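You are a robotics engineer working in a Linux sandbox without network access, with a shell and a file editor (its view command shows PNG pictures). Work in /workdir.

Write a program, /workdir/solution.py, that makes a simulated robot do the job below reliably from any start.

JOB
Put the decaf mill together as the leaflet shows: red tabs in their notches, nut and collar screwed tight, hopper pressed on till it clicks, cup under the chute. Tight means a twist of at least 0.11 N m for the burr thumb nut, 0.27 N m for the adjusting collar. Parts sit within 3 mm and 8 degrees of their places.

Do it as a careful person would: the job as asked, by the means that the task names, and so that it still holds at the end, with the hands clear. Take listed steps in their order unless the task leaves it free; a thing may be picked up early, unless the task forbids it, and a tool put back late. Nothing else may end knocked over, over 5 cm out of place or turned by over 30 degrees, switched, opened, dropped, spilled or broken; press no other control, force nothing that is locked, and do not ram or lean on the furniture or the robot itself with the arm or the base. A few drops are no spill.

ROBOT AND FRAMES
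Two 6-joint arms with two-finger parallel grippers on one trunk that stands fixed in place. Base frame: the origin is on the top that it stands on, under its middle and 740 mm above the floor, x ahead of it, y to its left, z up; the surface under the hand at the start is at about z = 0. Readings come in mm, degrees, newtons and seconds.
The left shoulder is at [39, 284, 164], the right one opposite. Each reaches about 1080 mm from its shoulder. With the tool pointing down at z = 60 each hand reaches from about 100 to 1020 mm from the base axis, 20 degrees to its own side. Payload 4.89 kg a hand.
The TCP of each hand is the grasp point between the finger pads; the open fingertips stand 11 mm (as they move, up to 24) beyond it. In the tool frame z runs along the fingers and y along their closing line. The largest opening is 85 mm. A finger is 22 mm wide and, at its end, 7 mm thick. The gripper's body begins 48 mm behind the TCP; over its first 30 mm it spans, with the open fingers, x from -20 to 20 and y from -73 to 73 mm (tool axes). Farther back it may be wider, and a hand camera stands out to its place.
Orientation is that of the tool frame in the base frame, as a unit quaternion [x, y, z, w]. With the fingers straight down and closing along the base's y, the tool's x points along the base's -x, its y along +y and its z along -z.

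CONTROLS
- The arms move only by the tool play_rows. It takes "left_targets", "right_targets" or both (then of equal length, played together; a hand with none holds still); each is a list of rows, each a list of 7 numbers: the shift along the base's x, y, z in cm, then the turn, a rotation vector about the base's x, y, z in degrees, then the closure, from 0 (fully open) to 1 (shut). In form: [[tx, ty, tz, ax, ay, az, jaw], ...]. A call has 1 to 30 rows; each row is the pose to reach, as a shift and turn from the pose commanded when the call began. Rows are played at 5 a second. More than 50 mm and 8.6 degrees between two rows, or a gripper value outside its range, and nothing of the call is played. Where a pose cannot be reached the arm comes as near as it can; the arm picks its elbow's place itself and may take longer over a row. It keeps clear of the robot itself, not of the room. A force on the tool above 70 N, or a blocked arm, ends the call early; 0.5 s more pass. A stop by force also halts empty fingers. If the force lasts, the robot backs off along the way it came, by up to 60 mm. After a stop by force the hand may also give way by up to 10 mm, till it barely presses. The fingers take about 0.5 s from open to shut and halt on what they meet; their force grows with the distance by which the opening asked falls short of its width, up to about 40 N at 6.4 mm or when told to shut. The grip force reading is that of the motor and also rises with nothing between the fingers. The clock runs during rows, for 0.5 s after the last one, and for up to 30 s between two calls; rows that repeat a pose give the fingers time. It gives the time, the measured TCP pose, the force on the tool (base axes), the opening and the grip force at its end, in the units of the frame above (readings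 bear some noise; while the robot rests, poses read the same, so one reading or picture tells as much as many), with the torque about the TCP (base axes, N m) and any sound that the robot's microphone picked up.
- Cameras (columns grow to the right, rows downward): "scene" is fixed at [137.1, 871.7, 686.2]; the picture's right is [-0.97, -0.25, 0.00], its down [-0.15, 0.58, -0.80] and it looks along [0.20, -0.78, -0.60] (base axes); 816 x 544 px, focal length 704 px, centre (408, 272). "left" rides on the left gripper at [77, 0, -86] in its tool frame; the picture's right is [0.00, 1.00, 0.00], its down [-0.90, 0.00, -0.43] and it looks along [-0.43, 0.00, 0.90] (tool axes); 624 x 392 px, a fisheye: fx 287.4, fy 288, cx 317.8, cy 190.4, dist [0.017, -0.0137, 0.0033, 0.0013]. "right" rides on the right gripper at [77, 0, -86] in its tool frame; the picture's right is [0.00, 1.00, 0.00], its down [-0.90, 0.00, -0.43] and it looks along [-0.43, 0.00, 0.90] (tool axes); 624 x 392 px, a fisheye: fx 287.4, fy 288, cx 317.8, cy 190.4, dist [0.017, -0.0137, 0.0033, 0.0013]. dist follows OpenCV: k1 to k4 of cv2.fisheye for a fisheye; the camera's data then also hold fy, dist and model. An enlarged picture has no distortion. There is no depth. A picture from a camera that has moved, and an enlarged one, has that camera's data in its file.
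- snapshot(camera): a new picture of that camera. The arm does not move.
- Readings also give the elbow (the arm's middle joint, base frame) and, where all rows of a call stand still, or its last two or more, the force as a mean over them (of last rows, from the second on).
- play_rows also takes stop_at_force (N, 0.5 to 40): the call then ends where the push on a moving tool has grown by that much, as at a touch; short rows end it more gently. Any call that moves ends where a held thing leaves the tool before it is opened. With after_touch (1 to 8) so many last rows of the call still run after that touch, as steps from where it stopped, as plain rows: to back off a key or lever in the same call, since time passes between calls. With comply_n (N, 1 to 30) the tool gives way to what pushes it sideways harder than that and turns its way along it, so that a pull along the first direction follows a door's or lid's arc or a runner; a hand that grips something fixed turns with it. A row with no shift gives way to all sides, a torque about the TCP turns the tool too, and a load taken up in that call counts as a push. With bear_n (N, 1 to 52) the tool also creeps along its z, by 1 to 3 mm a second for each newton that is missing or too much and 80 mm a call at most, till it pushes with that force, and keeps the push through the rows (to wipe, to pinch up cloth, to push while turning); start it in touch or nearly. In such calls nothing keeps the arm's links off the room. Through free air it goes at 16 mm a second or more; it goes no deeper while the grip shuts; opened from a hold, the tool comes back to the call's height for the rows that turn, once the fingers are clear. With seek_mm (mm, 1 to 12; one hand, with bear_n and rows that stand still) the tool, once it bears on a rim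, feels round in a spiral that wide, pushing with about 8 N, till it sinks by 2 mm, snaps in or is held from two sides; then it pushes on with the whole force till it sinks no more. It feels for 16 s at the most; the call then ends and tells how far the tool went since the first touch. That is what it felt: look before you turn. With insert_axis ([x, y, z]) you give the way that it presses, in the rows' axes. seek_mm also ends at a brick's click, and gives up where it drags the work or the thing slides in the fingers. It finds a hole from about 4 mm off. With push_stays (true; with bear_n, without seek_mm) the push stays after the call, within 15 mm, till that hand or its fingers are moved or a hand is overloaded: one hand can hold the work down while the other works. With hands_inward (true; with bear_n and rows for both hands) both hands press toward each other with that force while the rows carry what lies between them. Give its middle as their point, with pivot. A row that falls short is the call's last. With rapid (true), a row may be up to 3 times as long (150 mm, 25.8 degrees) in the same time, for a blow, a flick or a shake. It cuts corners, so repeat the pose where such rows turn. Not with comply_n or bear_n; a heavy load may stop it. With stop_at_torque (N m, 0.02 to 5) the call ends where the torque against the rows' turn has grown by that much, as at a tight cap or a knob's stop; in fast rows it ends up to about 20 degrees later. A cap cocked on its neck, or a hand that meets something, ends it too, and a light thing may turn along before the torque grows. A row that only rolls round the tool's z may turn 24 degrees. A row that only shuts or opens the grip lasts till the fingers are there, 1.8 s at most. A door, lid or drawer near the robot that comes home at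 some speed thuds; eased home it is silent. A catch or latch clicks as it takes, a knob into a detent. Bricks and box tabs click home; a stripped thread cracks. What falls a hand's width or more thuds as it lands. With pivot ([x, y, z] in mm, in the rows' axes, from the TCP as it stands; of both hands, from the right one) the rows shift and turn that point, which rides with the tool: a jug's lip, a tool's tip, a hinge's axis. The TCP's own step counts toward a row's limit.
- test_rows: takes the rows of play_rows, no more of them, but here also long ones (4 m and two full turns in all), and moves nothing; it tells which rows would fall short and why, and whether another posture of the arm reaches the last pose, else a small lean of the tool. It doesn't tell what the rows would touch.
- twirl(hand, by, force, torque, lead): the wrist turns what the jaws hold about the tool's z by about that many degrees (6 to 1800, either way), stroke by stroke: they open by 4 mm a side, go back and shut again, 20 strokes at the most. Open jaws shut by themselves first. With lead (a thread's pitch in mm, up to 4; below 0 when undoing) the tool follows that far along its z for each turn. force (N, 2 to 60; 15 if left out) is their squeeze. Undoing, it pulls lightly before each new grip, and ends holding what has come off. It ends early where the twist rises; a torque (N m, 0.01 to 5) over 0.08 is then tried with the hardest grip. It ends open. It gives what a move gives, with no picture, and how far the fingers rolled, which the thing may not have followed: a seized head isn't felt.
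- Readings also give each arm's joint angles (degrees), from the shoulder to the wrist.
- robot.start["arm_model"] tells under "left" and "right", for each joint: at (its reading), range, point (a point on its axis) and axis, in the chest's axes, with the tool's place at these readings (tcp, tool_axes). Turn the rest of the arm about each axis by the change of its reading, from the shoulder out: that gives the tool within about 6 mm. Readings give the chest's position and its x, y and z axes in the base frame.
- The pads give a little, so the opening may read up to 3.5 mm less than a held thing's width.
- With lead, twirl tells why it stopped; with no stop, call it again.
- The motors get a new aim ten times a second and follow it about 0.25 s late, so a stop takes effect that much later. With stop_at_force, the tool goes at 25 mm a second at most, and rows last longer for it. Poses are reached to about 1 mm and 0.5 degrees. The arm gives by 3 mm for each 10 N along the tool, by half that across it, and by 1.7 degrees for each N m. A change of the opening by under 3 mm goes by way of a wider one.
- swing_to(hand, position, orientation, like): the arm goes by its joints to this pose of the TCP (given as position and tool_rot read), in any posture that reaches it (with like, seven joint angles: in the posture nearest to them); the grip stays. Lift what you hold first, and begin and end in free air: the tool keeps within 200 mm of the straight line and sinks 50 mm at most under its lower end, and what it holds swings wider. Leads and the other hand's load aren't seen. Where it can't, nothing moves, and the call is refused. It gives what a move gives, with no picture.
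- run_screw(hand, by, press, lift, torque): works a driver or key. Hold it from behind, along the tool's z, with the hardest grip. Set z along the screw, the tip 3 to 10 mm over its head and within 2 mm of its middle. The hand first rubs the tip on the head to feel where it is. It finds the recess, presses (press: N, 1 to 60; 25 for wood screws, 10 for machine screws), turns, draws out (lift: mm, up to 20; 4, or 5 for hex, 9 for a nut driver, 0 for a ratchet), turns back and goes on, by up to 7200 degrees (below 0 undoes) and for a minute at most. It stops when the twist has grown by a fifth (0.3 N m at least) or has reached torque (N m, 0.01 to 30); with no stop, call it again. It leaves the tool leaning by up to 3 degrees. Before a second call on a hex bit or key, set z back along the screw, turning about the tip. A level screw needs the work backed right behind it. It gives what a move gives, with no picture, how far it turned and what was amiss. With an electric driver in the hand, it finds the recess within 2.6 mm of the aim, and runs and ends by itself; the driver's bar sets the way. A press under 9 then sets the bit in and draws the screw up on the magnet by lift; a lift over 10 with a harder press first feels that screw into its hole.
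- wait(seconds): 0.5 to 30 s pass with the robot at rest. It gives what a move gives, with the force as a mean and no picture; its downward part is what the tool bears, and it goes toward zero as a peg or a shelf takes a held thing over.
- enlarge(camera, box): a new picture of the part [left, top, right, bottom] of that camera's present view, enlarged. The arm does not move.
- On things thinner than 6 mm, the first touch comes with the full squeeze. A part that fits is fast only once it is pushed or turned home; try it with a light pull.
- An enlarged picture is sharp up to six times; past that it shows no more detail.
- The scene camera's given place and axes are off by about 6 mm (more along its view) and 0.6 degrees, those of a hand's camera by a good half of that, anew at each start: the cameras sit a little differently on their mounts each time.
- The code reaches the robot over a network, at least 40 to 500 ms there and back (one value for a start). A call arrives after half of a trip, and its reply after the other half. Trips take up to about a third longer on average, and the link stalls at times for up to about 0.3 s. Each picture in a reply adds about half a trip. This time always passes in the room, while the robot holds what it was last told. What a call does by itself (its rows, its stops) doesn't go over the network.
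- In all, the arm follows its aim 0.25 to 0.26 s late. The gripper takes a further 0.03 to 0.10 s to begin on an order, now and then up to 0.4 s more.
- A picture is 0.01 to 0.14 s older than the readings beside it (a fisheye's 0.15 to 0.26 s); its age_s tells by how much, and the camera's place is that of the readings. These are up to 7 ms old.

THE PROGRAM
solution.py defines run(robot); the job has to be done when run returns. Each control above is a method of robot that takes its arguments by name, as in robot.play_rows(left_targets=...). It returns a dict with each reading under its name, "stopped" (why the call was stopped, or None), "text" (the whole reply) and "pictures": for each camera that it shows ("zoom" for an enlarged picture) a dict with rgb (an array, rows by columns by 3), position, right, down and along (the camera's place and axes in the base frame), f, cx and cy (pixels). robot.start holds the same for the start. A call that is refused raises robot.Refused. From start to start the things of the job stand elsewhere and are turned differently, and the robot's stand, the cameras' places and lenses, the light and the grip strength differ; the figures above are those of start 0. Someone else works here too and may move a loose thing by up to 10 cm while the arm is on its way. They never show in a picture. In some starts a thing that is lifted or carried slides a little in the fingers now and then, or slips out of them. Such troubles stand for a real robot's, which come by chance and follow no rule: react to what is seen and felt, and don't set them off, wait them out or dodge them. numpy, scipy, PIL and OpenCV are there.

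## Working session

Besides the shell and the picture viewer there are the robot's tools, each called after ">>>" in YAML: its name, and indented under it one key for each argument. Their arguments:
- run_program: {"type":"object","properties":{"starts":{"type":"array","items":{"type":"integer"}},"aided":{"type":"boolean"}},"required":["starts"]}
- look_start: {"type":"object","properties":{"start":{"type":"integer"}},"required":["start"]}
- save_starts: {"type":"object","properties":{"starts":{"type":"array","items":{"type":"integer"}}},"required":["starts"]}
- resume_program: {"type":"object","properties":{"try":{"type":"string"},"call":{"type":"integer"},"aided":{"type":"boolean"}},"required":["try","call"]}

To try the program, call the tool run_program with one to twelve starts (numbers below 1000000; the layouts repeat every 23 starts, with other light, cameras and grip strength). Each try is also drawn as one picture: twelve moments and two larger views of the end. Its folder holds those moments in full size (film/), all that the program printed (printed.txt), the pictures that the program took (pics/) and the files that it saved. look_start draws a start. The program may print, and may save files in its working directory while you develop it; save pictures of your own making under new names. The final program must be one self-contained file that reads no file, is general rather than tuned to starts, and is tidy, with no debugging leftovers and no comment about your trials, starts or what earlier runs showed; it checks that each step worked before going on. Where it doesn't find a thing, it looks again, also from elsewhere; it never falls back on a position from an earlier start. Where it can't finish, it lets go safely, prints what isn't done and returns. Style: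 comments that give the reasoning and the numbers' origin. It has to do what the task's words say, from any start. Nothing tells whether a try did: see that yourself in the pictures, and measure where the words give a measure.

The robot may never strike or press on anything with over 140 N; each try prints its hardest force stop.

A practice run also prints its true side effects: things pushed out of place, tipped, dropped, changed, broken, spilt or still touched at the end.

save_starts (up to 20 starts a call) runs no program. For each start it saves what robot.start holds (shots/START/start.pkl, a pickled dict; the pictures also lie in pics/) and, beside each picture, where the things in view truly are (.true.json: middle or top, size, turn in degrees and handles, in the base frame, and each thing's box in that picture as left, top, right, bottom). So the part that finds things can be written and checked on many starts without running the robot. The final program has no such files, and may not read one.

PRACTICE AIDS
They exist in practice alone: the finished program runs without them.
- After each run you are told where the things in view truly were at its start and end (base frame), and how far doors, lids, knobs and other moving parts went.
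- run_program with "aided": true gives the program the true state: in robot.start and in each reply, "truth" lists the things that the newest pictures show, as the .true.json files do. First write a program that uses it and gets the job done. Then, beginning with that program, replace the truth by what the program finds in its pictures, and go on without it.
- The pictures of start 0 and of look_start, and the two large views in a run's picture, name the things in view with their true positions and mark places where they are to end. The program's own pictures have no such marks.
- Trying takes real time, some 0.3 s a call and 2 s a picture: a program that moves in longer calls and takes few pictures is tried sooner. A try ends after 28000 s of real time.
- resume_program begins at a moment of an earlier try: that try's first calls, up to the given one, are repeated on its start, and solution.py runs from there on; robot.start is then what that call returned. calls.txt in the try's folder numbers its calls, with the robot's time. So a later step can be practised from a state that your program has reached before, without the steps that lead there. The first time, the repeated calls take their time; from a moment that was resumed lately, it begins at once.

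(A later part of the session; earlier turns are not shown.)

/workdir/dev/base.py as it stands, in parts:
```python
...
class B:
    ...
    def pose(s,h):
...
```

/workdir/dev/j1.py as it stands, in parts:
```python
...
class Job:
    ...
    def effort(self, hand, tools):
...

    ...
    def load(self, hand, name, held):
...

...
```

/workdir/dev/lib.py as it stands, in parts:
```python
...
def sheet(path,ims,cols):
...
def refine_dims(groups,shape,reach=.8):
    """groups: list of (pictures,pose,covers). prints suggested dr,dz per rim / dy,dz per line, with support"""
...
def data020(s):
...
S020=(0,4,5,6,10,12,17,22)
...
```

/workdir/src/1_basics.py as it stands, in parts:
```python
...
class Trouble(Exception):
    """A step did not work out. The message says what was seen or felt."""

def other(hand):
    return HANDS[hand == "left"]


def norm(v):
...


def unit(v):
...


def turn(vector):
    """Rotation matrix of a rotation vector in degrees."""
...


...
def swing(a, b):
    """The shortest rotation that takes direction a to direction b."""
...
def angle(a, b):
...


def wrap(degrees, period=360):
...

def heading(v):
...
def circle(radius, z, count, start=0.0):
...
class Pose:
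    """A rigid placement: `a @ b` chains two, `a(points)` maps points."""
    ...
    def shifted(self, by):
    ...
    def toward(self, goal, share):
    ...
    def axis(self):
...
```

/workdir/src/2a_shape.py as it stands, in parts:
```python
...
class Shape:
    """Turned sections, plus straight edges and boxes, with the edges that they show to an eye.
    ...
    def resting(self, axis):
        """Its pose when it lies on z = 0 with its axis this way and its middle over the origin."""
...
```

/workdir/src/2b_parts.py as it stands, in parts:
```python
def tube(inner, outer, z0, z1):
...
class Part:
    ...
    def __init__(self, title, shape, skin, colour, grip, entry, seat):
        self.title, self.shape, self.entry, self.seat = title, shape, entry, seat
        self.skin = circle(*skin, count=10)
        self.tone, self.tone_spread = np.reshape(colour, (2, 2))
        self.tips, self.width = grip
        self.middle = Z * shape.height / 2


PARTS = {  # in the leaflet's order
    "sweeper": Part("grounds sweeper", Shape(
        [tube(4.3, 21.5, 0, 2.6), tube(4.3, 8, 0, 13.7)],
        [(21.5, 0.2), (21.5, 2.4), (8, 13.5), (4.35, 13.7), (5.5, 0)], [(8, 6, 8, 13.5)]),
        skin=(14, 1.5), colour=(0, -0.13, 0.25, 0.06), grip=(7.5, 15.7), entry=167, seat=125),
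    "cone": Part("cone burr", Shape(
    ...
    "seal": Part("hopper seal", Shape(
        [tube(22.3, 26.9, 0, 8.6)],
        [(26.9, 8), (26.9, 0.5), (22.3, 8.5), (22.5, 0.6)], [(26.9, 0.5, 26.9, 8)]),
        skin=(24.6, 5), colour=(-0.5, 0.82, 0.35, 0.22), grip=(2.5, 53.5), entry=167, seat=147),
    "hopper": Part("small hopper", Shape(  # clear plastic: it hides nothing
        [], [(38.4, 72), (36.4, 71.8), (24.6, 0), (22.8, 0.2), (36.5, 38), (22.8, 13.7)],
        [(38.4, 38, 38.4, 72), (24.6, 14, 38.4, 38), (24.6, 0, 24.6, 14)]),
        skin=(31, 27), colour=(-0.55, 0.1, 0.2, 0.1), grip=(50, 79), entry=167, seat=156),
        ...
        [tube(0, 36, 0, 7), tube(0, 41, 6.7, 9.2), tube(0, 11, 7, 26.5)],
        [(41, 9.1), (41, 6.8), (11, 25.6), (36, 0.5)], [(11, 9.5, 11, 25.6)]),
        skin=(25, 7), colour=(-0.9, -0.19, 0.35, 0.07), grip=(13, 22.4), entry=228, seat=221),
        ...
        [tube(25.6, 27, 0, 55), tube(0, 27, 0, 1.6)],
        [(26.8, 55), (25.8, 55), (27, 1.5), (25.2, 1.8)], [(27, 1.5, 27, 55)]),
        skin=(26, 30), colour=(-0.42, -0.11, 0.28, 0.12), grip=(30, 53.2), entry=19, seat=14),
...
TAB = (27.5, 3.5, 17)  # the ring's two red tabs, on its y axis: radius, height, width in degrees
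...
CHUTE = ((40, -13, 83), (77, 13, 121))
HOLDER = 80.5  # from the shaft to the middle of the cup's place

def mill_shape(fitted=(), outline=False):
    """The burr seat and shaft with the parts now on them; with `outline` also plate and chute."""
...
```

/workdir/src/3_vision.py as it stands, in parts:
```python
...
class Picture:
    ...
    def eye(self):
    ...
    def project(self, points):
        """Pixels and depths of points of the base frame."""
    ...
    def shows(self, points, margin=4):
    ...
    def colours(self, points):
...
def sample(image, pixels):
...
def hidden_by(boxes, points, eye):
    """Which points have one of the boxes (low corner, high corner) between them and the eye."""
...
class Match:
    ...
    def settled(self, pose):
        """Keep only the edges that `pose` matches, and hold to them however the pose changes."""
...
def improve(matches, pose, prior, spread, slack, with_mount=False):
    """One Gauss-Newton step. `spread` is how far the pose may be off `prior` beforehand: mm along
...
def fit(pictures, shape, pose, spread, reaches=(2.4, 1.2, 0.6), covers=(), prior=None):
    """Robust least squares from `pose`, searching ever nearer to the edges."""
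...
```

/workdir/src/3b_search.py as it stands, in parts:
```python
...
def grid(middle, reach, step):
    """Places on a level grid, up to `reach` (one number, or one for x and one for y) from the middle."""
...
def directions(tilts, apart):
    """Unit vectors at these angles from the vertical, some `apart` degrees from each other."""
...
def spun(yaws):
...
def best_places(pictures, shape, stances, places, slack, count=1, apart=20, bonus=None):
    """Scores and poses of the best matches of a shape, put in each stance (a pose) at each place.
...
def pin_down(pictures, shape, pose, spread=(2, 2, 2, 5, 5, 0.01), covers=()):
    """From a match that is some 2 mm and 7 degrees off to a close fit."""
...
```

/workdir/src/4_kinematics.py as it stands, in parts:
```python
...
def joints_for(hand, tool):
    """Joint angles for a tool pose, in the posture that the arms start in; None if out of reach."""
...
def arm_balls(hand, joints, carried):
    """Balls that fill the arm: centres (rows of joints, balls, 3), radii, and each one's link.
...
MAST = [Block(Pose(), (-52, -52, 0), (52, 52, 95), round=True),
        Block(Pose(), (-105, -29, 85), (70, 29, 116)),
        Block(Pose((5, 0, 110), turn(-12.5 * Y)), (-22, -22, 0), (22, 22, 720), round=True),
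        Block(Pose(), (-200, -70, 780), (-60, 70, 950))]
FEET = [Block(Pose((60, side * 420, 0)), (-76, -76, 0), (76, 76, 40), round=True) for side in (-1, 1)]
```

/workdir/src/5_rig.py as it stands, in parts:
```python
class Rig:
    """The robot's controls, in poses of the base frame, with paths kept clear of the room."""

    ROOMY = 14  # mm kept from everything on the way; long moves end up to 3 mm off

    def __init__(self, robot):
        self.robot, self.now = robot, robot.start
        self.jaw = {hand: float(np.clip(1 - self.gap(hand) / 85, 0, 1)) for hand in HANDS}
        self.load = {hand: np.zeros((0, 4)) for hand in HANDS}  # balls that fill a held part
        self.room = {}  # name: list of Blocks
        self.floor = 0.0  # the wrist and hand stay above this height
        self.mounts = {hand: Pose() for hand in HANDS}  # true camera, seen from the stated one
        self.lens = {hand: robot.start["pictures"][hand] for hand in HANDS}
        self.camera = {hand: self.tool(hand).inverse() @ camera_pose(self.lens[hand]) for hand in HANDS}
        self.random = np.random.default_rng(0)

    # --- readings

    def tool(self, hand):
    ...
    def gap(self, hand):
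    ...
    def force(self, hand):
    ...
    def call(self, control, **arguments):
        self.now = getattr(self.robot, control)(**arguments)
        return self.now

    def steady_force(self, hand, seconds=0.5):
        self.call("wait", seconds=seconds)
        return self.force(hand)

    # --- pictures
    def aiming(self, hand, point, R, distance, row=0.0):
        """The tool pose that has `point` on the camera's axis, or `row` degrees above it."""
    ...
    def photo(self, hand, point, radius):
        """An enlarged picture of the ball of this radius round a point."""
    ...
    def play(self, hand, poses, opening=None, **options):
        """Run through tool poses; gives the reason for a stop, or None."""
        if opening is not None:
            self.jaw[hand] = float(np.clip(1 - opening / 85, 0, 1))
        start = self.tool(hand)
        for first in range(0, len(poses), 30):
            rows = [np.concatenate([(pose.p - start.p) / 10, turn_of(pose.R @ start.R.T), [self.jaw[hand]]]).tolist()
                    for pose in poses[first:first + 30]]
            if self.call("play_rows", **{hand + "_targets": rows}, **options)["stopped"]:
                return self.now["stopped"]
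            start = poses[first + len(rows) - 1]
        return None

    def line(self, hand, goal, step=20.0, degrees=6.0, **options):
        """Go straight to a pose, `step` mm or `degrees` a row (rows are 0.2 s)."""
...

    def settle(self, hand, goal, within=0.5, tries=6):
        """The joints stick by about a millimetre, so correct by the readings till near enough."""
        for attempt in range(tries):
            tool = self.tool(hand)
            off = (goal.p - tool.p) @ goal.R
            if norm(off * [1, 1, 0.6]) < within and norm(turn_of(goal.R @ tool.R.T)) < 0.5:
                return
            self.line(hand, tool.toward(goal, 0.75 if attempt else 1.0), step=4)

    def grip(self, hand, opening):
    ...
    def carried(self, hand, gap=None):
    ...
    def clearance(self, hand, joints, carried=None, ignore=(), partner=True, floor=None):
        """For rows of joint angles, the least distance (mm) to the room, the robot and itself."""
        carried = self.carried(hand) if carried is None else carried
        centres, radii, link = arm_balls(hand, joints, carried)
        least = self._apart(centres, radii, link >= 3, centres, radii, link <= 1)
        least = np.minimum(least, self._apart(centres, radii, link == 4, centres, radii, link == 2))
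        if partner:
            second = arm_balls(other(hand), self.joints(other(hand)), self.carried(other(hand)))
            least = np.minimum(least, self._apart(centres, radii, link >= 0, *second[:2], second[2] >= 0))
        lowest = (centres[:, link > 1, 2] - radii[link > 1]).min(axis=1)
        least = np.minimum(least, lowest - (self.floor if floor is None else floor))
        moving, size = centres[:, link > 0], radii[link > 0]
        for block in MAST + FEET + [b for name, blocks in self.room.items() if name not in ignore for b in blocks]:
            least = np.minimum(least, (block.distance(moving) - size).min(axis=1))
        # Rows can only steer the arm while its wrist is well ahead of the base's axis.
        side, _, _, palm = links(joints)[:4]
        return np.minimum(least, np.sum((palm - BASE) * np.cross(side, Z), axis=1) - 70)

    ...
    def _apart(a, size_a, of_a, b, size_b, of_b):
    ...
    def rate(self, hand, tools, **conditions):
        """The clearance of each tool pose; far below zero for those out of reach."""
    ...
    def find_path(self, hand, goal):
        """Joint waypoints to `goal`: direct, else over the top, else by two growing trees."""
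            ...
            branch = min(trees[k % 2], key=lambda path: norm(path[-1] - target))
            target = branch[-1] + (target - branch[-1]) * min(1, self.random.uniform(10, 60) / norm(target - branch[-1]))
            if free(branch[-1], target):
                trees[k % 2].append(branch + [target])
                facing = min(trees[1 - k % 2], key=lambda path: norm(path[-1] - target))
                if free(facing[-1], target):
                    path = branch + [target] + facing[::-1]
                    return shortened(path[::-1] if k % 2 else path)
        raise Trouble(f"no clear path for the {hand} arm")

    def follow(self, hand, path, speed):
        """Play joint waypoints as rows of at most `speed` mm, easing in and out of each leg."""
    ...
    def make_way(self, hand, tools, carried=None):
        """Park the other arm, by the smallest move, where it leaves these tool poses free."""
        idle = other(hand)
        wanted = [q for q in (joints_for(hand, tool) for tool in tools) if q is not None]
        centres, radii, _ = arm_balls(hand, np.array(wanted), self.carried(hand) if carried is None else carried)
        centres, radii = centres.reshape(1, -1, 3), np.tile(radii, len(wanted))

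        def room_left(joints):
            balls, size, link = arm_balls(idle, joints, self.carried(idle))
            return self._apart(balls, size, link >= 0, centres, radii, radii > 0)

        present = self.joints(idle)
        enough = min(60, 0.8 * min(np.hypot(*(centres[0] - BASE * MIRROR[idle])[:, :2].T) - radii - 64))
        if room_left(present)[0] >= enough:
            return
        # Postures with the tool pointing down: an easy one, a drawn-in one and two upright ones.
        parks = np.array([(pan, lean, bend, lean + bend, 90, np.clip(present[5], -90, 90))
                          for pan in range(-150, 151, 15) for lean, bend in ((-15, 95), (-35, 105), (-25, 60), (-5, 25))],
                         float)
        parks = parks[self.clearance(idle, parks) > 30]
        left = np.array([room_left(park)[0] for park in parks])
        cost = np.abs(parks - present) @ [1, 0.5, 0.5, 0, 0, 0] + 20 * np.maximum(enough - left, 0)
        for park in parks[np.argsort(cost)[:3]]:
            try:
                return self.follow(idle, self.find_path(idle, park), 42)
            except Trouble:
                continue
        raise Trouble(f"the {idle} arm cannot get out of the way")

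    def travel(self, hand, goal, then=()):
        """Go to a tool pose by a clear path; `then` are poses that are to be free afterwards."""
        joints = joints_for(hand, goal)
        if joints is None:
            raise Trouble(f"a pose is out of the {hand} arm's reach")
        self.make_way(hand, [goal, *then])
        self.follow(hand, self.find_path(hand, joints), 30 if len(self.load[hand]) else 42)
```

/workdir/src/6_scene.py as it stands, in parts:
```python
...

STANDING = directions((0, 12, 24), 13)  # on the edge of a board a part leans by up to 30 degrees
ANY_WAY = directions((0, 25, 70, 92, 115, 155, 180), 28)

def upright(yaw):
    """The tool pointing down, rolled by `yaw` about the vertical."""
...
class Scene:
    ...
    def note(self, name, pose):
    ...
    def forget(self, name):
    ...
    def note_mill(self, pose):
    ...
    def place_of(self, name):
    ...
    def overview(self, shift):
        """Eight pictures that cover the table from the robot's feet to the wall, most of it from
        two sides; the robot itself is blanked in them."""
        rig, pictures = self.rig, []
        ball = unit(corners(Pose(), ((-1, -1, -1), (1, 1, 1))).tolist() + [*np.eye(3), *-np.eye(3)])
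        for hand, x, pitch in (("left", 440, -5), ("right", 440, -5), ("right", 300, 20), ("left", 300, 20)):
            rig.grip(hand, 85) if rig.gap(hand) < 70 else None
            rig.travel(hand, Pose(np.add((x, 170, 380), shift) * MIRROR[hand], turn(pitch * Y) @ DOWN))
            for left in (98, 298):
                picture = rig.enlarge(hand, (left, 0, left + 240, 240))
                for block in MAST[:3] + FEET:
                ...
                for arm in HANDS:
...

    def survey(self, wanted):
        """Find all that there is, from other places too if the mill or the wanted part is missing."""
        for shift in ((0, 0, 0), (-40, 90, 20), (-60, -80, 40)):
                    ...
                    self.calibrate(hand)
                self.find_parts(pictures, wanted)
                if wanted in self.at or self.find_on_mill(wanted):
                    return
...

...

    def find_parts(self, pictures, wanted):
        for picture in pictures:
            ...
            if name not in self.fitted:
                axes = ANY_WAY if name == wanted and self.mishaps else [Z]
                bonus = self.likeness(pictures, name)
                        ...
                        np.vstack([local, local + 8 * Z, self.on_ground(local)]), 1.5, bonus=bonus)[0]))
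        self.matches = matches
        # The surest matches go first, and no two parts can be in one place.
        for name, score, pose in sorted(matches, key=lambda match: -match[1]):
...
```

View /workdir/view/a.jpg

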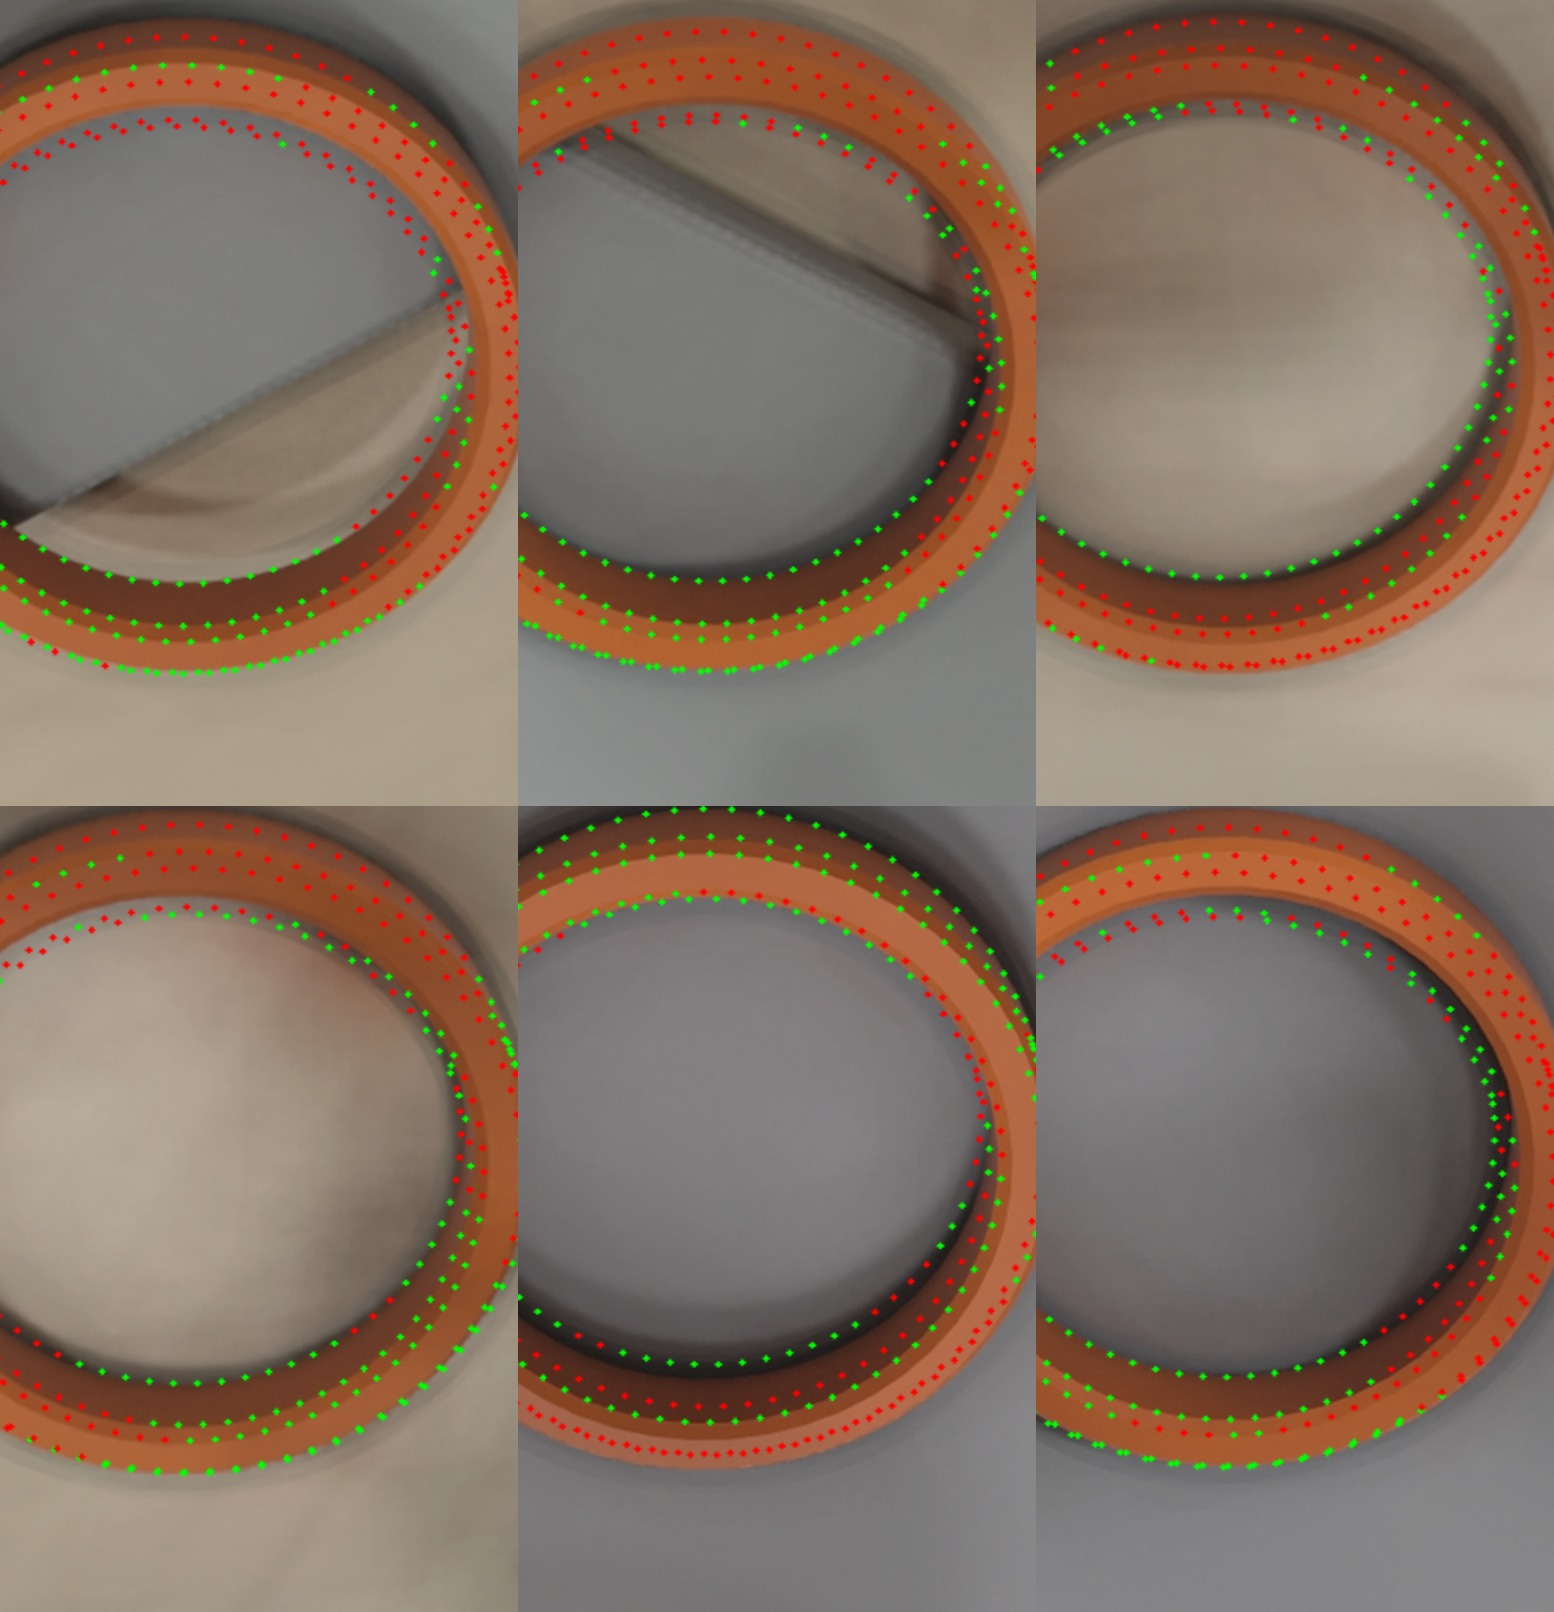

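```bash
cd /workdir && python3 - <<'E'
p='src/2b_parts.py'; s=open(p).read()
s=s.replace('''        [tube(22.3, 26.9, 0, 8.6)],
        [(26.9, 8), (26.9, 0.5), (22.3, 8.5), (22.5, 0.6)], [(26.9, 0.5, 26.9, 8)]),''','''        [tube(22.7, 27.5, 1, 8), tube(23.6, 26.6, 0, 9)],
        [(27.5, 7.9), (27.5, 1), (26.6, 9), (23.6, 9), (22.7, 1)], [(27.5, 1, 27.5, 8)]),''')
open(p,'w').write(s)
E
cat > dev/e6.py <<'E'
exec(open('/workdir/dev/lib.py').read())
names=list(PARTS)[int(sys.argv[1])::2]; D={n:[] for n in names}
for s in (0,5,10,22,4,6):
    K,T,m=data020(s)
    for name in names:
        P=[p for n,w,p,q in K if n==name and w=='table']
        if len(P)==3 and T[name]['tilt']==0: D[name].append((P,np.array(T[name]['centre'])))
    del K
def scaled(S,dr,kz): 
    f=lambda L:[(r+dr,z*kz) if r>0 else (r,z*kz) for r,z in L]
    return Shape([f(x) for x in S.sections],f(S.rims),[(a+dr,b*kz,c+dr,d*kz) for a,b,c,d in S.walls])
for name in names:
    S0=PARTS[name].shape; out=[]; G=[]
    for P,c in D[name]:
        row=[]
        for dr in (-.5,0,.5):
            S=scaled(S0,dr,1); z=8*(c[2]-S.height/2>4)
            p=best_places(P,S,[Pose()],grid(c*[1,1,0]+Z*z,4,.7),.7)[0][1]; f=fit(P,S,p,[2,2,2,.01,.01,.01]); row+=[f.support,f.pose.p[2]-z]
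            if dr==0: G.append((P,f.pose,()))
        out.append(row)
        for p in P: p._slopes,p.fields={},{}
    print(name,np.mean(out,0)); refine_dims(G,S0,1.0)
    for P,c in D[name]:
        for p in P: p._slopes,p.fields={},{}
E
(python3 dev/e6.py 0 0 > /tmp/a0.txt &  python3 dev/e6.py 1 0 > /tmp/a1.txt; wait); cat /tmp/a0.txt /tmp/a1.txt
```

```text
sweeper [ 0.37  0.97  0.72 -0.01  0.5  -0.87]
0 (21.5, 0.2) n 527 sup 0.55 d [0.12 1.14]
1 (21.5, 2.4) n 804 sup 0.71 d [ 0.13 -0.2 ]
2 (8, 13.5) n 480 sup 0.75 d [ 0.01 -0.11]
3 (4.35, 13.7) n 384 sup 0.88 d [0.02 0.04]
5 (8, 6, 8, 13.5) n 72 sup 0.77 d [0.02 0.  ]
nut [ 0.38  0.43  0.56  0.07  0.39 -0.33]
0 (9.4, 0.1) n 345 sup 0.60 d [0.03 0.  ]
1 (9.1, 10.9) n 630 sup 0.68 d [-0.03 -0.08]
2 (7.9, 13.2) n 585 sup 0.69 d [0.05 0.07]
4 (4, 14.4) n 480 sup 0.10 d [-0.08  0.09]
5 (9.4, 0, 9.4, 11) n 150 sup 0.65 d [ 0.01 -0.  ]
collar [ 0.46  1.33  0.64  0.44  0.57 -0.36]
0 (29.9, 17.4) n 1245 sup 0.64 d [ 0.06 -0.11]
1 (23, 17.5) n 1050 sup 0.59 d [ 0.13 -0.16]
2 (29.9, 0.3) n 537 sup 0.61 d [0.03 0.15]
3 (23, 13.7) n 706 sup 0.75 d [ 0.05 -0.08]
4 (28.3, 0) n 390 sup 0.59 d [-0.03  0.14]
5 (29.9, 0, 29.9, 17.4) n 240 sup 0.61 d [ 0.02 -0.  ]
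hopper [0.21 1.38 0.21 1.18 0.28 0.11]
0 (38.4, 72) n 1500 sup 0.23 d [-0.03  0.27]
1 (36.4, 71.8) n 1440 sup 0.20 d [ 0.11 -0.23]
2 (24.6, 0) n 1095 sup 0.14 d [-0.03  0.03]
3 (22.8, 0.2) n 1035 sup 0.26 d [-0.03  0.12]
4 (36.5, 38) n 1455 sup 0.22 d [ 0.13 -0.29]
5 (22.8, 13.7) n 1035 sup 0.26 d [ 0.03 -0.28]
6 (38.4, 38, 38.4, 72) n 510 sup 0.16 d [-0.01 -0.  ]
8 (24.6, 0, 24.6, 14) n 210 sup 0.11 d [-0.03  0.  ]
cup [0.41 0.63 0.58 0.56 0.52 0.22]
0 (26.8, 55) n 1155 sup 0.54 d [0.01 0.05]
1 (25.8, 55) n 1125 sup 0.61 d [ 0.14 -0.15]
2 (27, 1.5) n 524 sup 0.68 d [0.13 0.31]
3 (25.2, 1.8) n 490 sup 0.29 d [ 0.27 -0.25]
4 (27, 1.5, 27, 55) n 720 sup 0.58 d [ 0.09 -0.  ]
cone [ 0.34 -2.18  0.57 -1.48  0.39 -1.32]
0 (15.1, 0.3) n 198 sup 0.51 d [0.11 0.15]
1 (8.7, 18) n 246 sup 0.52 d [ 0.05 -0.01]
2 (4.35, 18) n 192 sup 0.72 d [ 0.05 -0.04]
3 (4.35, 0) n 24 sup 0.60 d [0.11 0.02]
4 (15.1, 0, 14, 9.5) n 48 sup 0.40 d [0.16 0.02]
ring [ 0.41  0.95  0.6  -0.03  0.49 -0.59]
0 (22.3, 35.2) n 1020 sup 0.62 d [ 0.11 -0.26]
1 (16.9, 35.6) n 855 sup 0.54 d [0.08 0.27]
2 (27.4, 10.6) n 731 sup 0.65 d [0.14 0.07]
3 (27.4, 5.8) n 531 sup 0.61 d [ 0.04 -0.05]
5 (16.9, 0) n 348 sup 0.46 d [-0.16  0.67]
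6 (22.4, 11, 22.4, 35) n 360 sup 0.68 d [0.1 0. ]
seal [ 0.42  1.17  0.59  0.59  0.54 -0.08]
0 (27.5, 7.9) n 948 sup 0.65 d [ 0.05 -0.34]
1 (27.5, 1) n 431 sup 0.61 d [ 0.05 -0.47]
2 (26.6, 9) n 924 sup 0.47 d [ 0.25 -0.19]
3 (23.6, 9) n 852 sup 0.55 d [-0.02  0.32]
4 (22.7, 1) n 512 sup 0.64 d [ 0.18 -0.18]
5 (27.5, 1, 27.5, 8) n 72 sup 0.68 d [ 0.04 -0.  ]
lid [ 0.47  0.87  0.67 -0.08  0.51 -0.8 ]
0 (41, 9.1) n 1272 sup 0.68 d [ 0.17 -0.15]
1 (41, 6.8) n 616 sup 0.61 d [0.12 0.95]
2 (11, 25.6) n 552 sup 0.66 d [ 0.06 -0.27]
4 (11, 9.5, 11, 25.6) n 192 sup 0.68 d [0.07 0.  ]
```

```bash
cd /workdir && python3 - <<'E'
p='src/2b_parts.py'; s=open(p).read()
s=s.replace('''        [], [(38.4, 72), (36.4, 71.8), (24.6, 0), (22.8, 0.2), (36.5, 38), (22.8, 13.7)],
        [(38.4, 38, 38.4, 72), (24.6, 14, 38.4, 38), (24.6, 0, 24.6, 14)]),''','''        [], [(39, 72), (37, 71.8), (25.1, 0), (23.3, 0.2), (37.1, 38), (23.3, 13.7)],
        [(39, 38, 39, 72), (25.1, 14, 39, 38), (25.1, 0, 25.1, 14)]),''')
s=s.replace("[(21.5, 0.2), (21.5, 2.4)","[(21.6, 0.8), (21.6, 2.3)").replace("[(41, 9.1), (41, 6.8)","[(41.1, 9.1), (41.1, 7.4)")
s=s.replace("[(27.5, 7.9), (27.5, 1), (26.6, 9), (23.6, 9), (22.7, 1)], [(27.5, 1, 27.5, 8)]","[(27.6, 7.8), (27.6, 0.8), (26.8, 9), (23.6, 9.1), (22.9, 1)], [(27.6, 1, 27.6, 8)]")
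s=s.replace("[(26.8, 55), (25.8, 55), (27, 1.5), (25.2, 1.8)], [(27, 1.5, 27, 55)]","[(26.9, 55), (25.9, 55), (27.1, 1.6), (25.6, 1.6)], [(27.1, 1.5, 27.1, 55)]")
s=s.replace('''        self.middle = Z * shape.height / 2
''','''        self.middle = Z * shape.height / 2
        outline = shape.rims + [end for wall in shape.walls for end in (wall[:2], wall[2:])]
        self.waist = Z * np.mean([z for radius, z in outline if radius > shape.radius - 1.2])  # where it is widest
''')
open(p,'w').write(s)
E
cat > dev/e7.py <<'E'
exec(open('/workdir/dev/lib.py').read())
print({n:p.waist[2] for n,p in PARTS.items()})
ims=[]
for s in (0,5,12):
    K,T,m=data020(s); P=[p for n,w,p,q in K if n=='survey']; del K
    pt=m((75,0,14)); P=[p for p in P if p.shows(pt[None],80)[0]]
    P.sort(key=lambda p:-unit(p.eye.p-pt)@m.R[:,0])
    for p in P[:2]:
        xs,ys=np.meshgrid(np.arange(35,140,.2),np.arange(-62,62,.2))
        im=sample(p.rgb,p.project(m(np.dstack([xs,ys,xs*0+14])))[0])[:,:,::-1]; im=(255*(im/255.)**.5).astype(np.uint8).copy()
        for a in range(0,360,15): cv2.circle(im,(int((80.5+28.5*np.cos(np.radians(a))-35)*5),int((62+28.5*np.sin(np.radians(a)))*5)),1,(0,255,0),-1)
        ims.append(im)
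sheet('view/a.jpg',ims,3)
E
python3 dev/e7.py
```

```text
{'sweeper': np.float64(1.5499999999999998), 'cone': np.float64(4.825), 'nut': np.float64(5.5), 'ring': np.float64(8.2), 'collar': np.float64(8.774999999999999), 'seal': np.float64(5.32), 'hopper': np.float64(55.0), 'lid': np.float64(8.25), 'cup': np.float64(28.275)}
```

View /workdir/view/a.jpg

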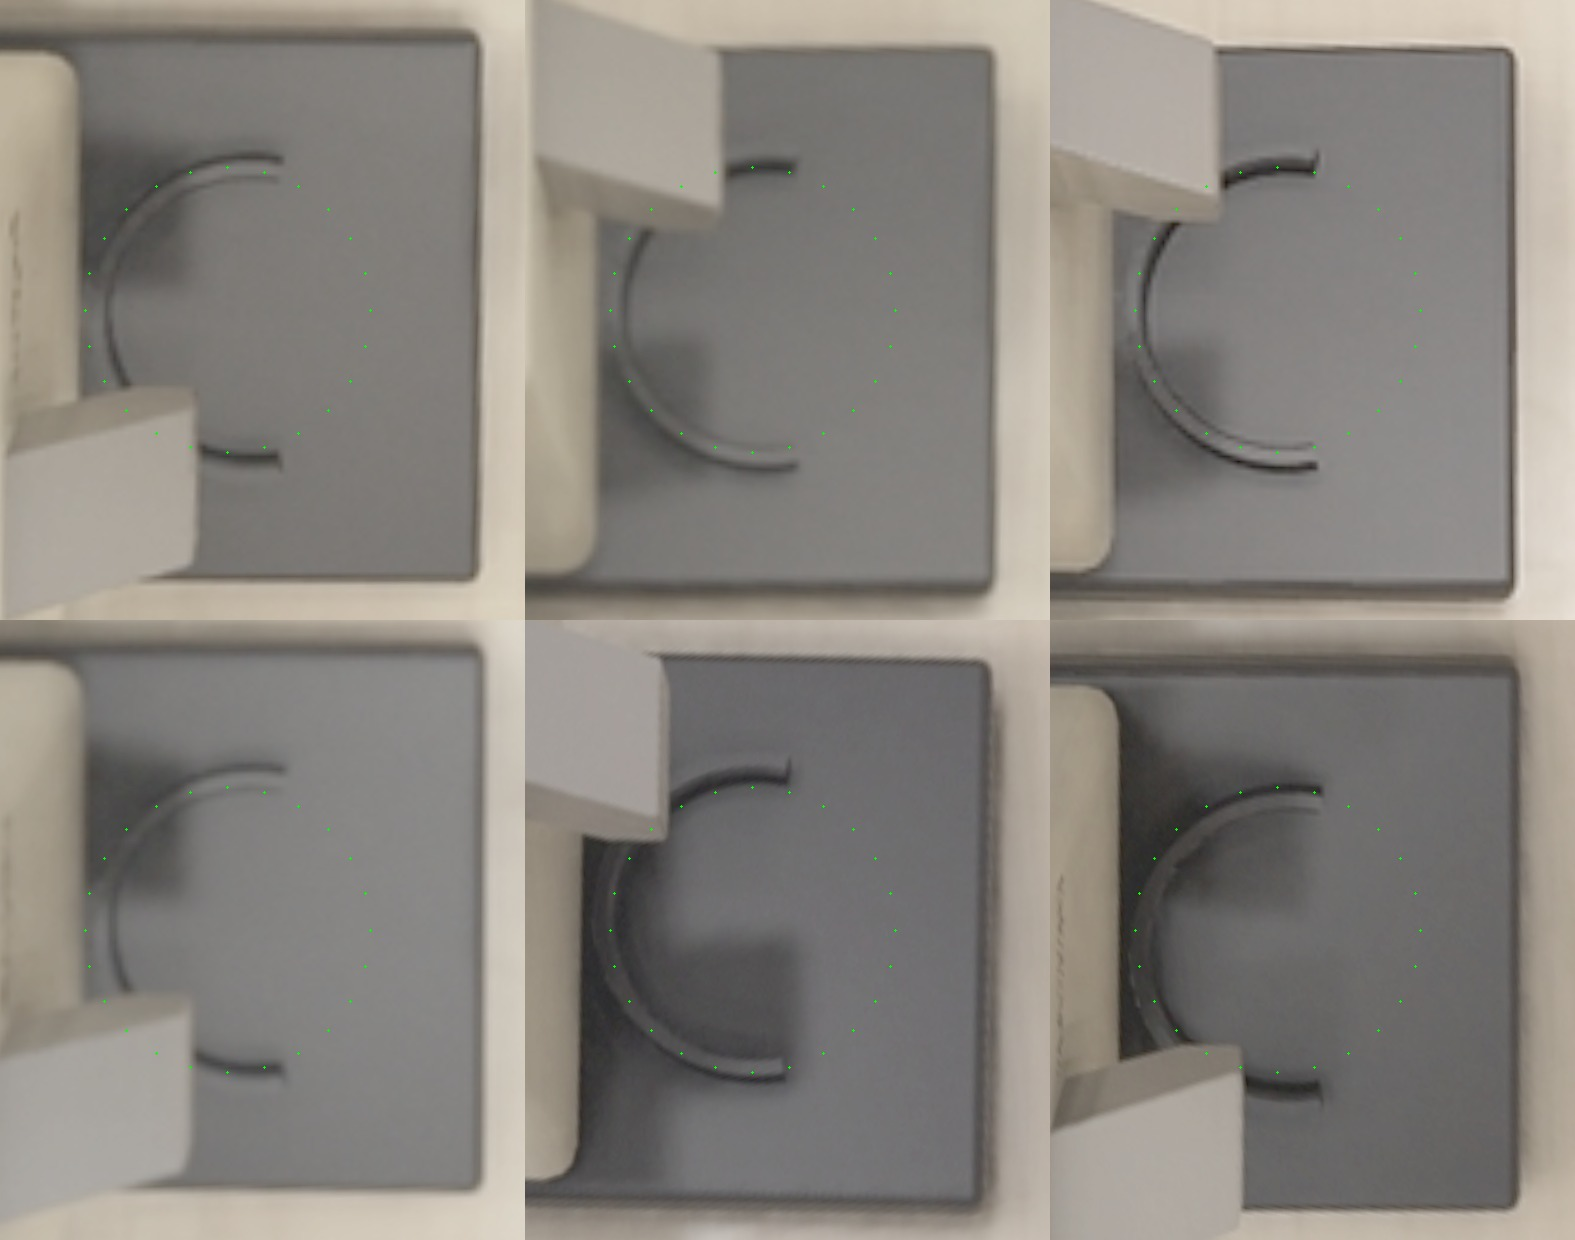

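```bash
cd /workdir && python3 - <<'E'
p='src/2b_parts.py'; s=open(p).read()
s=s.replace("HOLDER = 80.5","HOLDER = 82.0")
open(p,'w').write(s)

p='src/5_rig.py'; s=open(p).read()
def rep(a,b):
    global s
    assert s.count(a)==1,a
    s=s.replace(a,b)
rep('''    ROOMY = 14  # mm kept from everything on the way; long moves end up to 3 mm off
''','''    ROOMY = 14  # mm kept from everything on the way; long moves end up to 3 mm off
    SHY = 18  # and so much more from the big links, or the robot's own guard stops the arm short
''')
rep('''        self.random = np.random.default_rng(0)
''','''        self.random = np.random.default_rng(0)
        self.sounds = []
''')
rep('''        self.now = getattr(self.robot, control)(**arguments)
        return self.now

    def steady_force(self, hand, seconds=0.5):
        self.call("wait", seconds=seconds)
        return self.force(hand)
''','''        """Work a control; gives the reason for a stop, or None."""
        try:
            self.now = getattr(self.robot, control)(**arguments)
        except self.robot.Refused as refusal:
            raise Trouble(f"{control} was refused: {refusal}") from refusal
        if self.now.get("heard"):
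            self.sounds.append(self.now["heard"])
        if "left the tool" in (self.now["stopped"] or ""):
            raise Trouble("it slipped out of the fingers")
        return self.now["stopped"]
''')
rep('''            if self.call("play_rows", **{hand + "_targets": rows}, **options)["stopped"]:
                return self.now["stopped"]
''','''            if self.call("play_rows", **{hand + "_targets": rows}, **options):
                return self.now["stopped"]
''')
rep('''    def settle(self, hand, goal, within=0.5, tries=6):''','''    def glide(self, hand, goal, step=20.0, **options):
        """A line through what should be free air."""
        stopped = self.line(hand, goal, step, **options)
        if stopped or norm(self.tool(hand).p - goal.p) > 6:
            raise Trouble(f"the {hand} hand was held up on its way ({stopped or 'out of reach'})")

    def settle(self, hand, goal, within=0.5, tries=6):''')
rep('''            self.line(hand, tool.toward(goal, 0.75 if attempt else 1.0), step=4)
''','''            self.glide(hand, tool.toward(goal, 0.75 if attempt else 1.0), step=4)
''')
rep('''        least = self._apart(centres, radii, link >= 3, centres, radii, link <= 1)
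        least = np.minimum(least, self._apart(centres, radii, link == 4, centres, radii, link == 2))
        if partner:
            second = arm_balls(other(hand), self.joints(other(hand)), self.carried(other(hand)))
            least = np.minimum(least, self._apart(centres, radii, link >= 0, *second[:2], second[2] >= 0))
''','''        least = self._apart(centres, radii, link >= 3, centres, radii + self.SHY, link <= 1)
        least = np.minimum(least, self._apart(centres, radii, link == 4, centres, radii, link == 2))
        balls, size, of = arm_balls(other(hand), self.joints(other(hand)), self.carried(other(hand)))
        counted = (of >= 0) if partner else np.arange(len(of)) < 4  # its first four cannot make way
        least = np.minimum(least, self._apart(centres, radii + self.SHY / 2 * (link <= 2), link >= 0,
                                              balls, size + self.SHY * (of <= 2), counted))
''')
rep('''            return self._apart(balls, size, link >= 0, centres, radii, radii > 0)
''','''            return self._apart(balls, size, link >= 0, centres, radii, radii > 0)
''')
rep("enough = min(60, 0.8 *","enough = min(65, 0.9 *")
i=s.index("    def travel(self")
s=s[:i]+'''    def lifted(self, hand, tool):
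        """The pose straight above, at which all that the hand carries is at travelling height."""
        balls = self.carried(hand)
        return tool.shifted(Z * max(self.floor + self.ROOMY + 1 - np.min(tool(balls[:, :3])[:, 2] - balls[:, 3]), 0))

    def rise(self, hand):
        above = self.lifted(hand, self.tool(hand))
        if above.p[2] > self.tool(hand).p[2] + 4:
            self.glide(hand, above)

    def withdraw(self, hand):
        """Draw the arm in, high up on its own side."""
        self.rise(hand)
        self.follow(hand, self.find_path(hand, np.array([0.0, -25, 100, 75, 90, 0])), 30)

    def travel(self, hand, goal, then=()):
        """Go to a tool pose by a clear path; `then` are poses that are to be free afterwards.

        Below travelling height the hand goes only straight up, or feels its way straight down."""
        above = self.lifted(hand, goal)
        joints = joints_for(hand, above)
        if joints is None:
            raise Trouble(f"a pose is out of the {hand} arm's reach")
        self.rise(hand)
        for crowded in (False, True):
            try:
                self.make_way(hand, [above, goal, *then])
                path = self.find_path(hand, joints)
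                break
            except NoWay:
                if crowded:
                    raise
                self.withdraw(hand)  # with the arms close together, each may block the other
        self.follow(hand, path, 30 if len(self.load[hand]) else 42)
        if above.p[2] > goal.p[2] + 1:
            self.glide(hand, goal, stop_at_force=6)


'''
rep('''raise Trouble(f"no clear path for the {hand} arm")''','''raise NoWay(f"no clear path for the {hand} arm")''')
rep('''            except Trouble:
                continue
        raise Trouble(f"the {idle} arm cannot get out of the way")''','''            except NoWay:
                continue
        raise NoWay(f"the {idle} arm cannot get out of the way")''')
open(p,'w').write(s)

p='src/1_basics.py'; s=open(p).read()
rep('''def other(hand):''','''class NoWay(Trouble):
    """No clear path was found; nothing has moved."""


def other(hand):''')
open(p,'w').write(s)

p='src/6_scene.py'; s=open(p).read()
rep('''        self.matches = matches
''','')
rep('''    def survey(self, wanted):
        """Find all that there is, from other places too if the mill or the wanted part is missing."""''','''    def survey(self, wanted, fallen):
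        """Find all that there is, from other places too if the mill or the wanted part is missing.

        A part that has `fallen` may lie any way up, and on the mill too."""''')
rep("self.find_parts(pictures, wanted)\n","self.find_parts(pictures, wanted if fallen or any(shift) else None)\n")
rep("def find_parts(self, pictures, wanted):","def find_parts(self, pictures, fallen):")
rep("axes = ANY_WAY if name == wanted and self.mishaps else [Z]","axes = ANY_WAY if name == fallen else [Z]")
rep("            rig.grip(hand, 85) if rig.gap(hand) < 70 else None\n","            rig.open_wide(hand)\n")
rep('''STANDING = directions((0, 12, 24), 13)  # on the edge of a board a part leans by up to 30 degrees
''','''STANDING = 40  # degrees; on the edge of a board a part that stands leans by up to 30
''')
s+='''
    # --- close looks

    def viewpoints(self, hand, points, distances, pitches, ignore, row=0.0):
        """Tool poses that the arm can take to see the points, each with the share in plain view."""
        rig = self.rig
        views = [rig.aiming(hand, points.mean(axis=0), upright(yaw) @ turn(pitch * Y), distance, row)
                 for yaw in range(0, 360, 20) for pitch in pitches for distance in distances]
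        views = list(itertools.compress(views, rig.rate(hand, views, partner=False) > rig.ROOMY + 2))
        if not views:
            raise Trouble(f"the {hand} camera cannot get a view")
        blocks = [block for name, some in rig.room.items() if name not in ignore for block in some] + MAST + FEET
        eyes = np.array([view(rig.camera[hand].p) for view in views])[:, None]
        hidden = [hidden_by([(-block.half, block.half)], block.local(points + 0 * eyes), block.local(eyes))
                  for block in blocks]
        return views, 1 - np.any(hidden, axis=0).mean(axis=1)

    def pictures_of(self, hand, points, radius, ignore, pitches=(0, -18)):
        """One close picture after the other, each from a new side."""
        rig, middle, rays = self.rig, points.mean(axis=0), []
        rig.open_wide(hand)
        views, plain = self.viewpoints(hand, points, (180, 215, 250, 300), pitches, ignore)
        eyes = np.array([view(rig.camera[hand].p) for view in views]) - middle
        while True:
            novelty = [min([45] + [angle(eye, ray) for ray in rays]) / 45 for eye in eyes]
            best = np.argmax(3 * plain + 2 * np.array(novelty) - np.linalg.norm(eyes, axis=1) / 150
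                             - rig.effort(hand, views) / 250)
            rig.travel(hand, views[best])
            rays.append(eyes[best])
            yield rig.photo(hand, middle, radius)

    def calibrate(self, hand):
        """Find a camera's true mount: the one with which views of the seat from all sides agree."""
        rig, shape, fits = self.rig, mill_shape(), []
        point = self.mill(148 * Z)
        rig.open_wide(hand)
        for roll, pitch, distance in ((0, 25, 230), (0, 0, 170), (100, 0, 200), (0, -20, 190), (-100, 0, 200)):
            views = self.viewpoints(hand, point[None], (distance, distance + 50), (pitch,), ("stack",))[0]
            rig.travel(hand, min(views, key=lambda view: abs(joints_for(hand, view)[5] - roll) + view.p[2] / 2))
            picture = rig.photo(hand, point, 42)
            # A picture alone puts the seat somewhere within the errors of the mount, most of all in depth.
            across, ray = grid((0, 0, 0), 12, 1.2) @ picture.eye.R.T, unit(point - picture.eye.p)
            fits.append(max((fit([picture], shape, best_places([picture], shape, [self.mill], across + depth * ray, 1)[0][1],
                                 [5, 5, 5, 0.01, 0.01, 0.01], (1.5, 1, 0.6)) for depth in range(-15, 16, 5)),
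                            key=lambda found: found.merit))
        matches, pose = [found.matches[0].settled(found.pose) for found in fits if found.support > 0.3], self.mill
        if len(matches) < 4:
            raise Trouble(f"the {hand} camera does not see the mill where it was")
        for _ in range(4):
            pose = improve(matches, pose, self.mill, [10, 10, 0.5, 0.01, 0.01, 0.01], 0.2, with_mount=True)
        found = fit([match.picture for match in matches], shape, pose, [2, 2, 1, 0.01, 0.01, 3], (1, 0.6))
        if found.support < 0.4:
            rig.mounts[hand] = Pose()
            raise Trouble(f"the {hand} camera's views of the mill do not agree")
        self.note_mill(found.pose)
        self.calibrated.add(hand)

    def accept(self, name, found):
        """Take a fit of a loose part as its place, if the picture bears it out."""
        part, pose = PARTS[name], found.pose
        if found.support < part.clear:
            self.forget(name)
            raise Trouble(f"the {part.title} is not where it was")
        if name == "seal" and pose.axis[2] < 0:  # it is the same both ways up
            pose = pose.turned(turn(180 * pose.R[:, 0]), pose(part.middle))
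        if angle(pose.axis, Z) < 3.5:  # nothing here rests at so small a slant: it stands flat
            pose = pose.turned(swing(pose.axis, Z), pose(part.middle))
        self.note(name, pose)

    def examine(self, hand, name):
        """Two close pictures of a loose part give its place and its attitude; the ring may take
        more, till a tab shows. Gives the pictures."""
        part, guess = PARTS[name], self.at[name]
        low = guess.p[2] - part.shape.resting(guess.axis).p[2]
        source = self.pictures_of(hand, guess(part.skin + Z), part.shape.span + 14, (name, "stack"),
                                  (-18,) if name == "ring" else (0, -18))
        pictures = [next(source), next(source)]
        # The survey may have taken it for the wrong way up, or a board's thickness too high or low.
        axes = [axis for axis in directions(range(0, 181, 10), 11) if abs(axis @ guess.axis) > 0.8]
        local = grid(guess(part.middle) * [1, 1, 0], 10, 1.5)
        places = np.vstack([local + z * Z for z in ((0, 8) if low < 11 else (low - 3, low, low + 3))])
        rough = best_places(pictures, part.shape, [part.shape.resting(axis) for axis in axes], places, 1, 4, 7)
        self.accept(name, max((pin_down(pictures, part.shape, pose) for _, pose in rough), key=lambda found: found.merit))
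        while name == "ring" and angle(self.at[name].axis, Z) < STANDING:
            turned = with_tabs_seen(pictures, self.at[name])
            if turned:
                self.note(name, turned)
                break
            if len(pictures) == 5:
                raise Trouble("the ring's red tabs do not show")
            pictures.append(next(source))
        return pictures

    def confirm(self, hand, name, pictures):
        """A last picture from just over the part: it must still be there, and is measured better."""
        part, pose = PARTS[name], self.at[name]
        picture = self.rig.photo(hand, pose(part.middle), part.shape.span + 8)
        found = fit([picture], part.shape, pose, [1, 1, 1, 2, 2, 0.01], (1.5, 1, 0.6))
        if found.support >= part.clear:
            found = fit(pictures + [picture], part.shape, pose, [2, 2, 2, 4, 4, 0.01], (1.2, 0.6))
        self.accept(name, found)

    def look_at_mill(self, hand):
        """Measure the mill again with the camera of the hand that is to work on it, as the two
        arms' readings differ by a millimetre. The wide picture gives its turn."""
        rig, seat, whole = self.rig, mill_shape(self.fitted), mill_shape(self.fitted, outline=True)
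        pictures = [rig.photo(hand, self.mill(145 * Z), 45), rig.photo(hand, self.mill((35, 0, 50)), 130)]
        covers = [(PARTS[rig.held[hand][0]].shape, rig.tool(hand) @ rig.held[hand][1])] if rig.held[hand] else []
        rough = best_places(pictures[:1], seat, [self.mill], grid((0, 0, 0), 9, 0.9), 0.8)[0][1]
        rough = best_places(pictures[1:], whole, [rough @ turned for turned in spun(range(-20, 21))], np.zeros((1, 3)), 1.2)[0][1]
        rough = fit(pictures, whole, rough, [2, 2, 0.1, 0.01, 0.01, 2], (1.5, 0.8), covers).pose
        found = fit(pictures[:1], seat, rough, [1, 1, 0.1, 0.01, 0.01, 0.3], (0.8, 0.6), covers)
        if found.support < 0.25:
            raise Trouble("the mill is not where it was")
        self.note_mill(found.pose)

    def find_on_mill(self, hand, name):
        """Look for a part on top of the mill, or for the cup on its plate; gives the fit."""
        part, place = PARTS[name], self.place_of(name)
        source = self.pictures_of(hand, place(circle(part.shape.radius, part.shape.height, 10)), part.shape.span + 22,
                                  ("stack", name), (-12,))
        pictures = [next(source)]
        return pictures


def with_tabs_seen(pictures, ring):
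    """The ring's pose, turned so that its red tabs lie on its y axis; None if no picture shows one."""
    radius, height, width = TAB
    best = (0, 0)
    for picture in pictures:
        points = [ring(circle(radius, height + z, 360)) for z in (-1.5, 0, 1.5)]
        facing = np.sum(unit(picture.eye.p - points[1]) * (circle(1, 0, 360) @ ring.R.T), axis=1) > 0.1
        logs = np.log(picture.colours(np.array(points)) + 25)
        # Wood is yellowish and so is its shadow; only on a tab does red stand far above green.
        red = np.clip((logs @ [1, -1.6, 0.6]).max(axis=0) / 0.1 - 1, 0, 1) * facing * picture.shows(points[1])
        share = np.mean([np.roll(red, k) for k in range(-width // 2 + 1, width // 2 + 1)], axis=0)
        near = wrap(np.arange(360) - share.argmax())
        weights = red * (np.abs(near) < width)
        best = max(best, (share.max(), share.argmax() + weights @ near / (weights.sum() + 1e-6)))
    return ring @ Pose(R=turn(wrap(best[1] - 90, 180) * Z)) if best[0] > 0.6 else None
'''
open(p,'w').write(s)
E
cat > dev/e8.py <<'E'
exec(open('/workdir/dev/lib.py').read())
ims=[]
for s in S020:
    K,T,m=data020(s); P=[p for n,w,p,q in K if n=='ring' and w=='table']; del K; part=PARTS['ring']
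    c=np.array(T['ring']['centre']); local=grid(c*[1,1,0],4,1.5)
    f=pin_down(P,part.shape,best_places(P,part.shape,[part.shape.resting(a) for a in directions((0,10,20),11)],np.vstack([local,local+8*Z]),1)[0][1])
    out=[]
    for p in P:
        r=with_tabs_seen([p],f.pose); out.append(None if r is None else round(wrap(heading(r.R[:,0])-T['ring']['yaw'],180),1))
        pts=f.pose(np.array([circle(27.5,z,360) for z in np.arange(-1,8,.5)])); im=p.colours(pts)
        L=np.log(im+25)@[1,-1.6,.6]; out.append(round(L.max(),2))
        ims.append(np.vstack([im[:,:,::-1],np.clip(L*800,0,255)[...,None].repeat(3,2)]).astype(np.uint8))
    print(s,T['ring']['tilt'],out)
cv2.imwrite('view/a.png',cv2.resize(np.vstack(ims),None,fx=2.5,fy=1.2))
E
python3 dev/e8.py
```

```text
0 11 [None, np.float64(0.42), 89.7, np.float64(0.78), 89.2, np.float64(0.8)]
4 0 [None, np.float64(0.51), -85.6, np.float64(0.72), 89.9, np.float64(0.75)]
5 0 [-89.0, np.float64(0.62), None, np.float64(0.09), -89.4, np.float64(0.62)]
6 0 [None, np.float64(0.5), None, np.float64(0.7), -89.6, np.float64(0.7)]
10 0 [None, np.float64(0.29), 89.8, np.float64(0.68), -89.5, np.float64(0.54)]
12 0 [None, np.float64(0.23), -89.4, np.float64(0.52), -89.5, np.float64(0.55)]
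17 21 [None, np.float64(0.65), None, np.float64(0.44), -87.4, np.float64(0.69)]
22 0 [88.5, np.float64(0.61), 88.8, np.float64(0.58), None, np.float64(0.23)]
```

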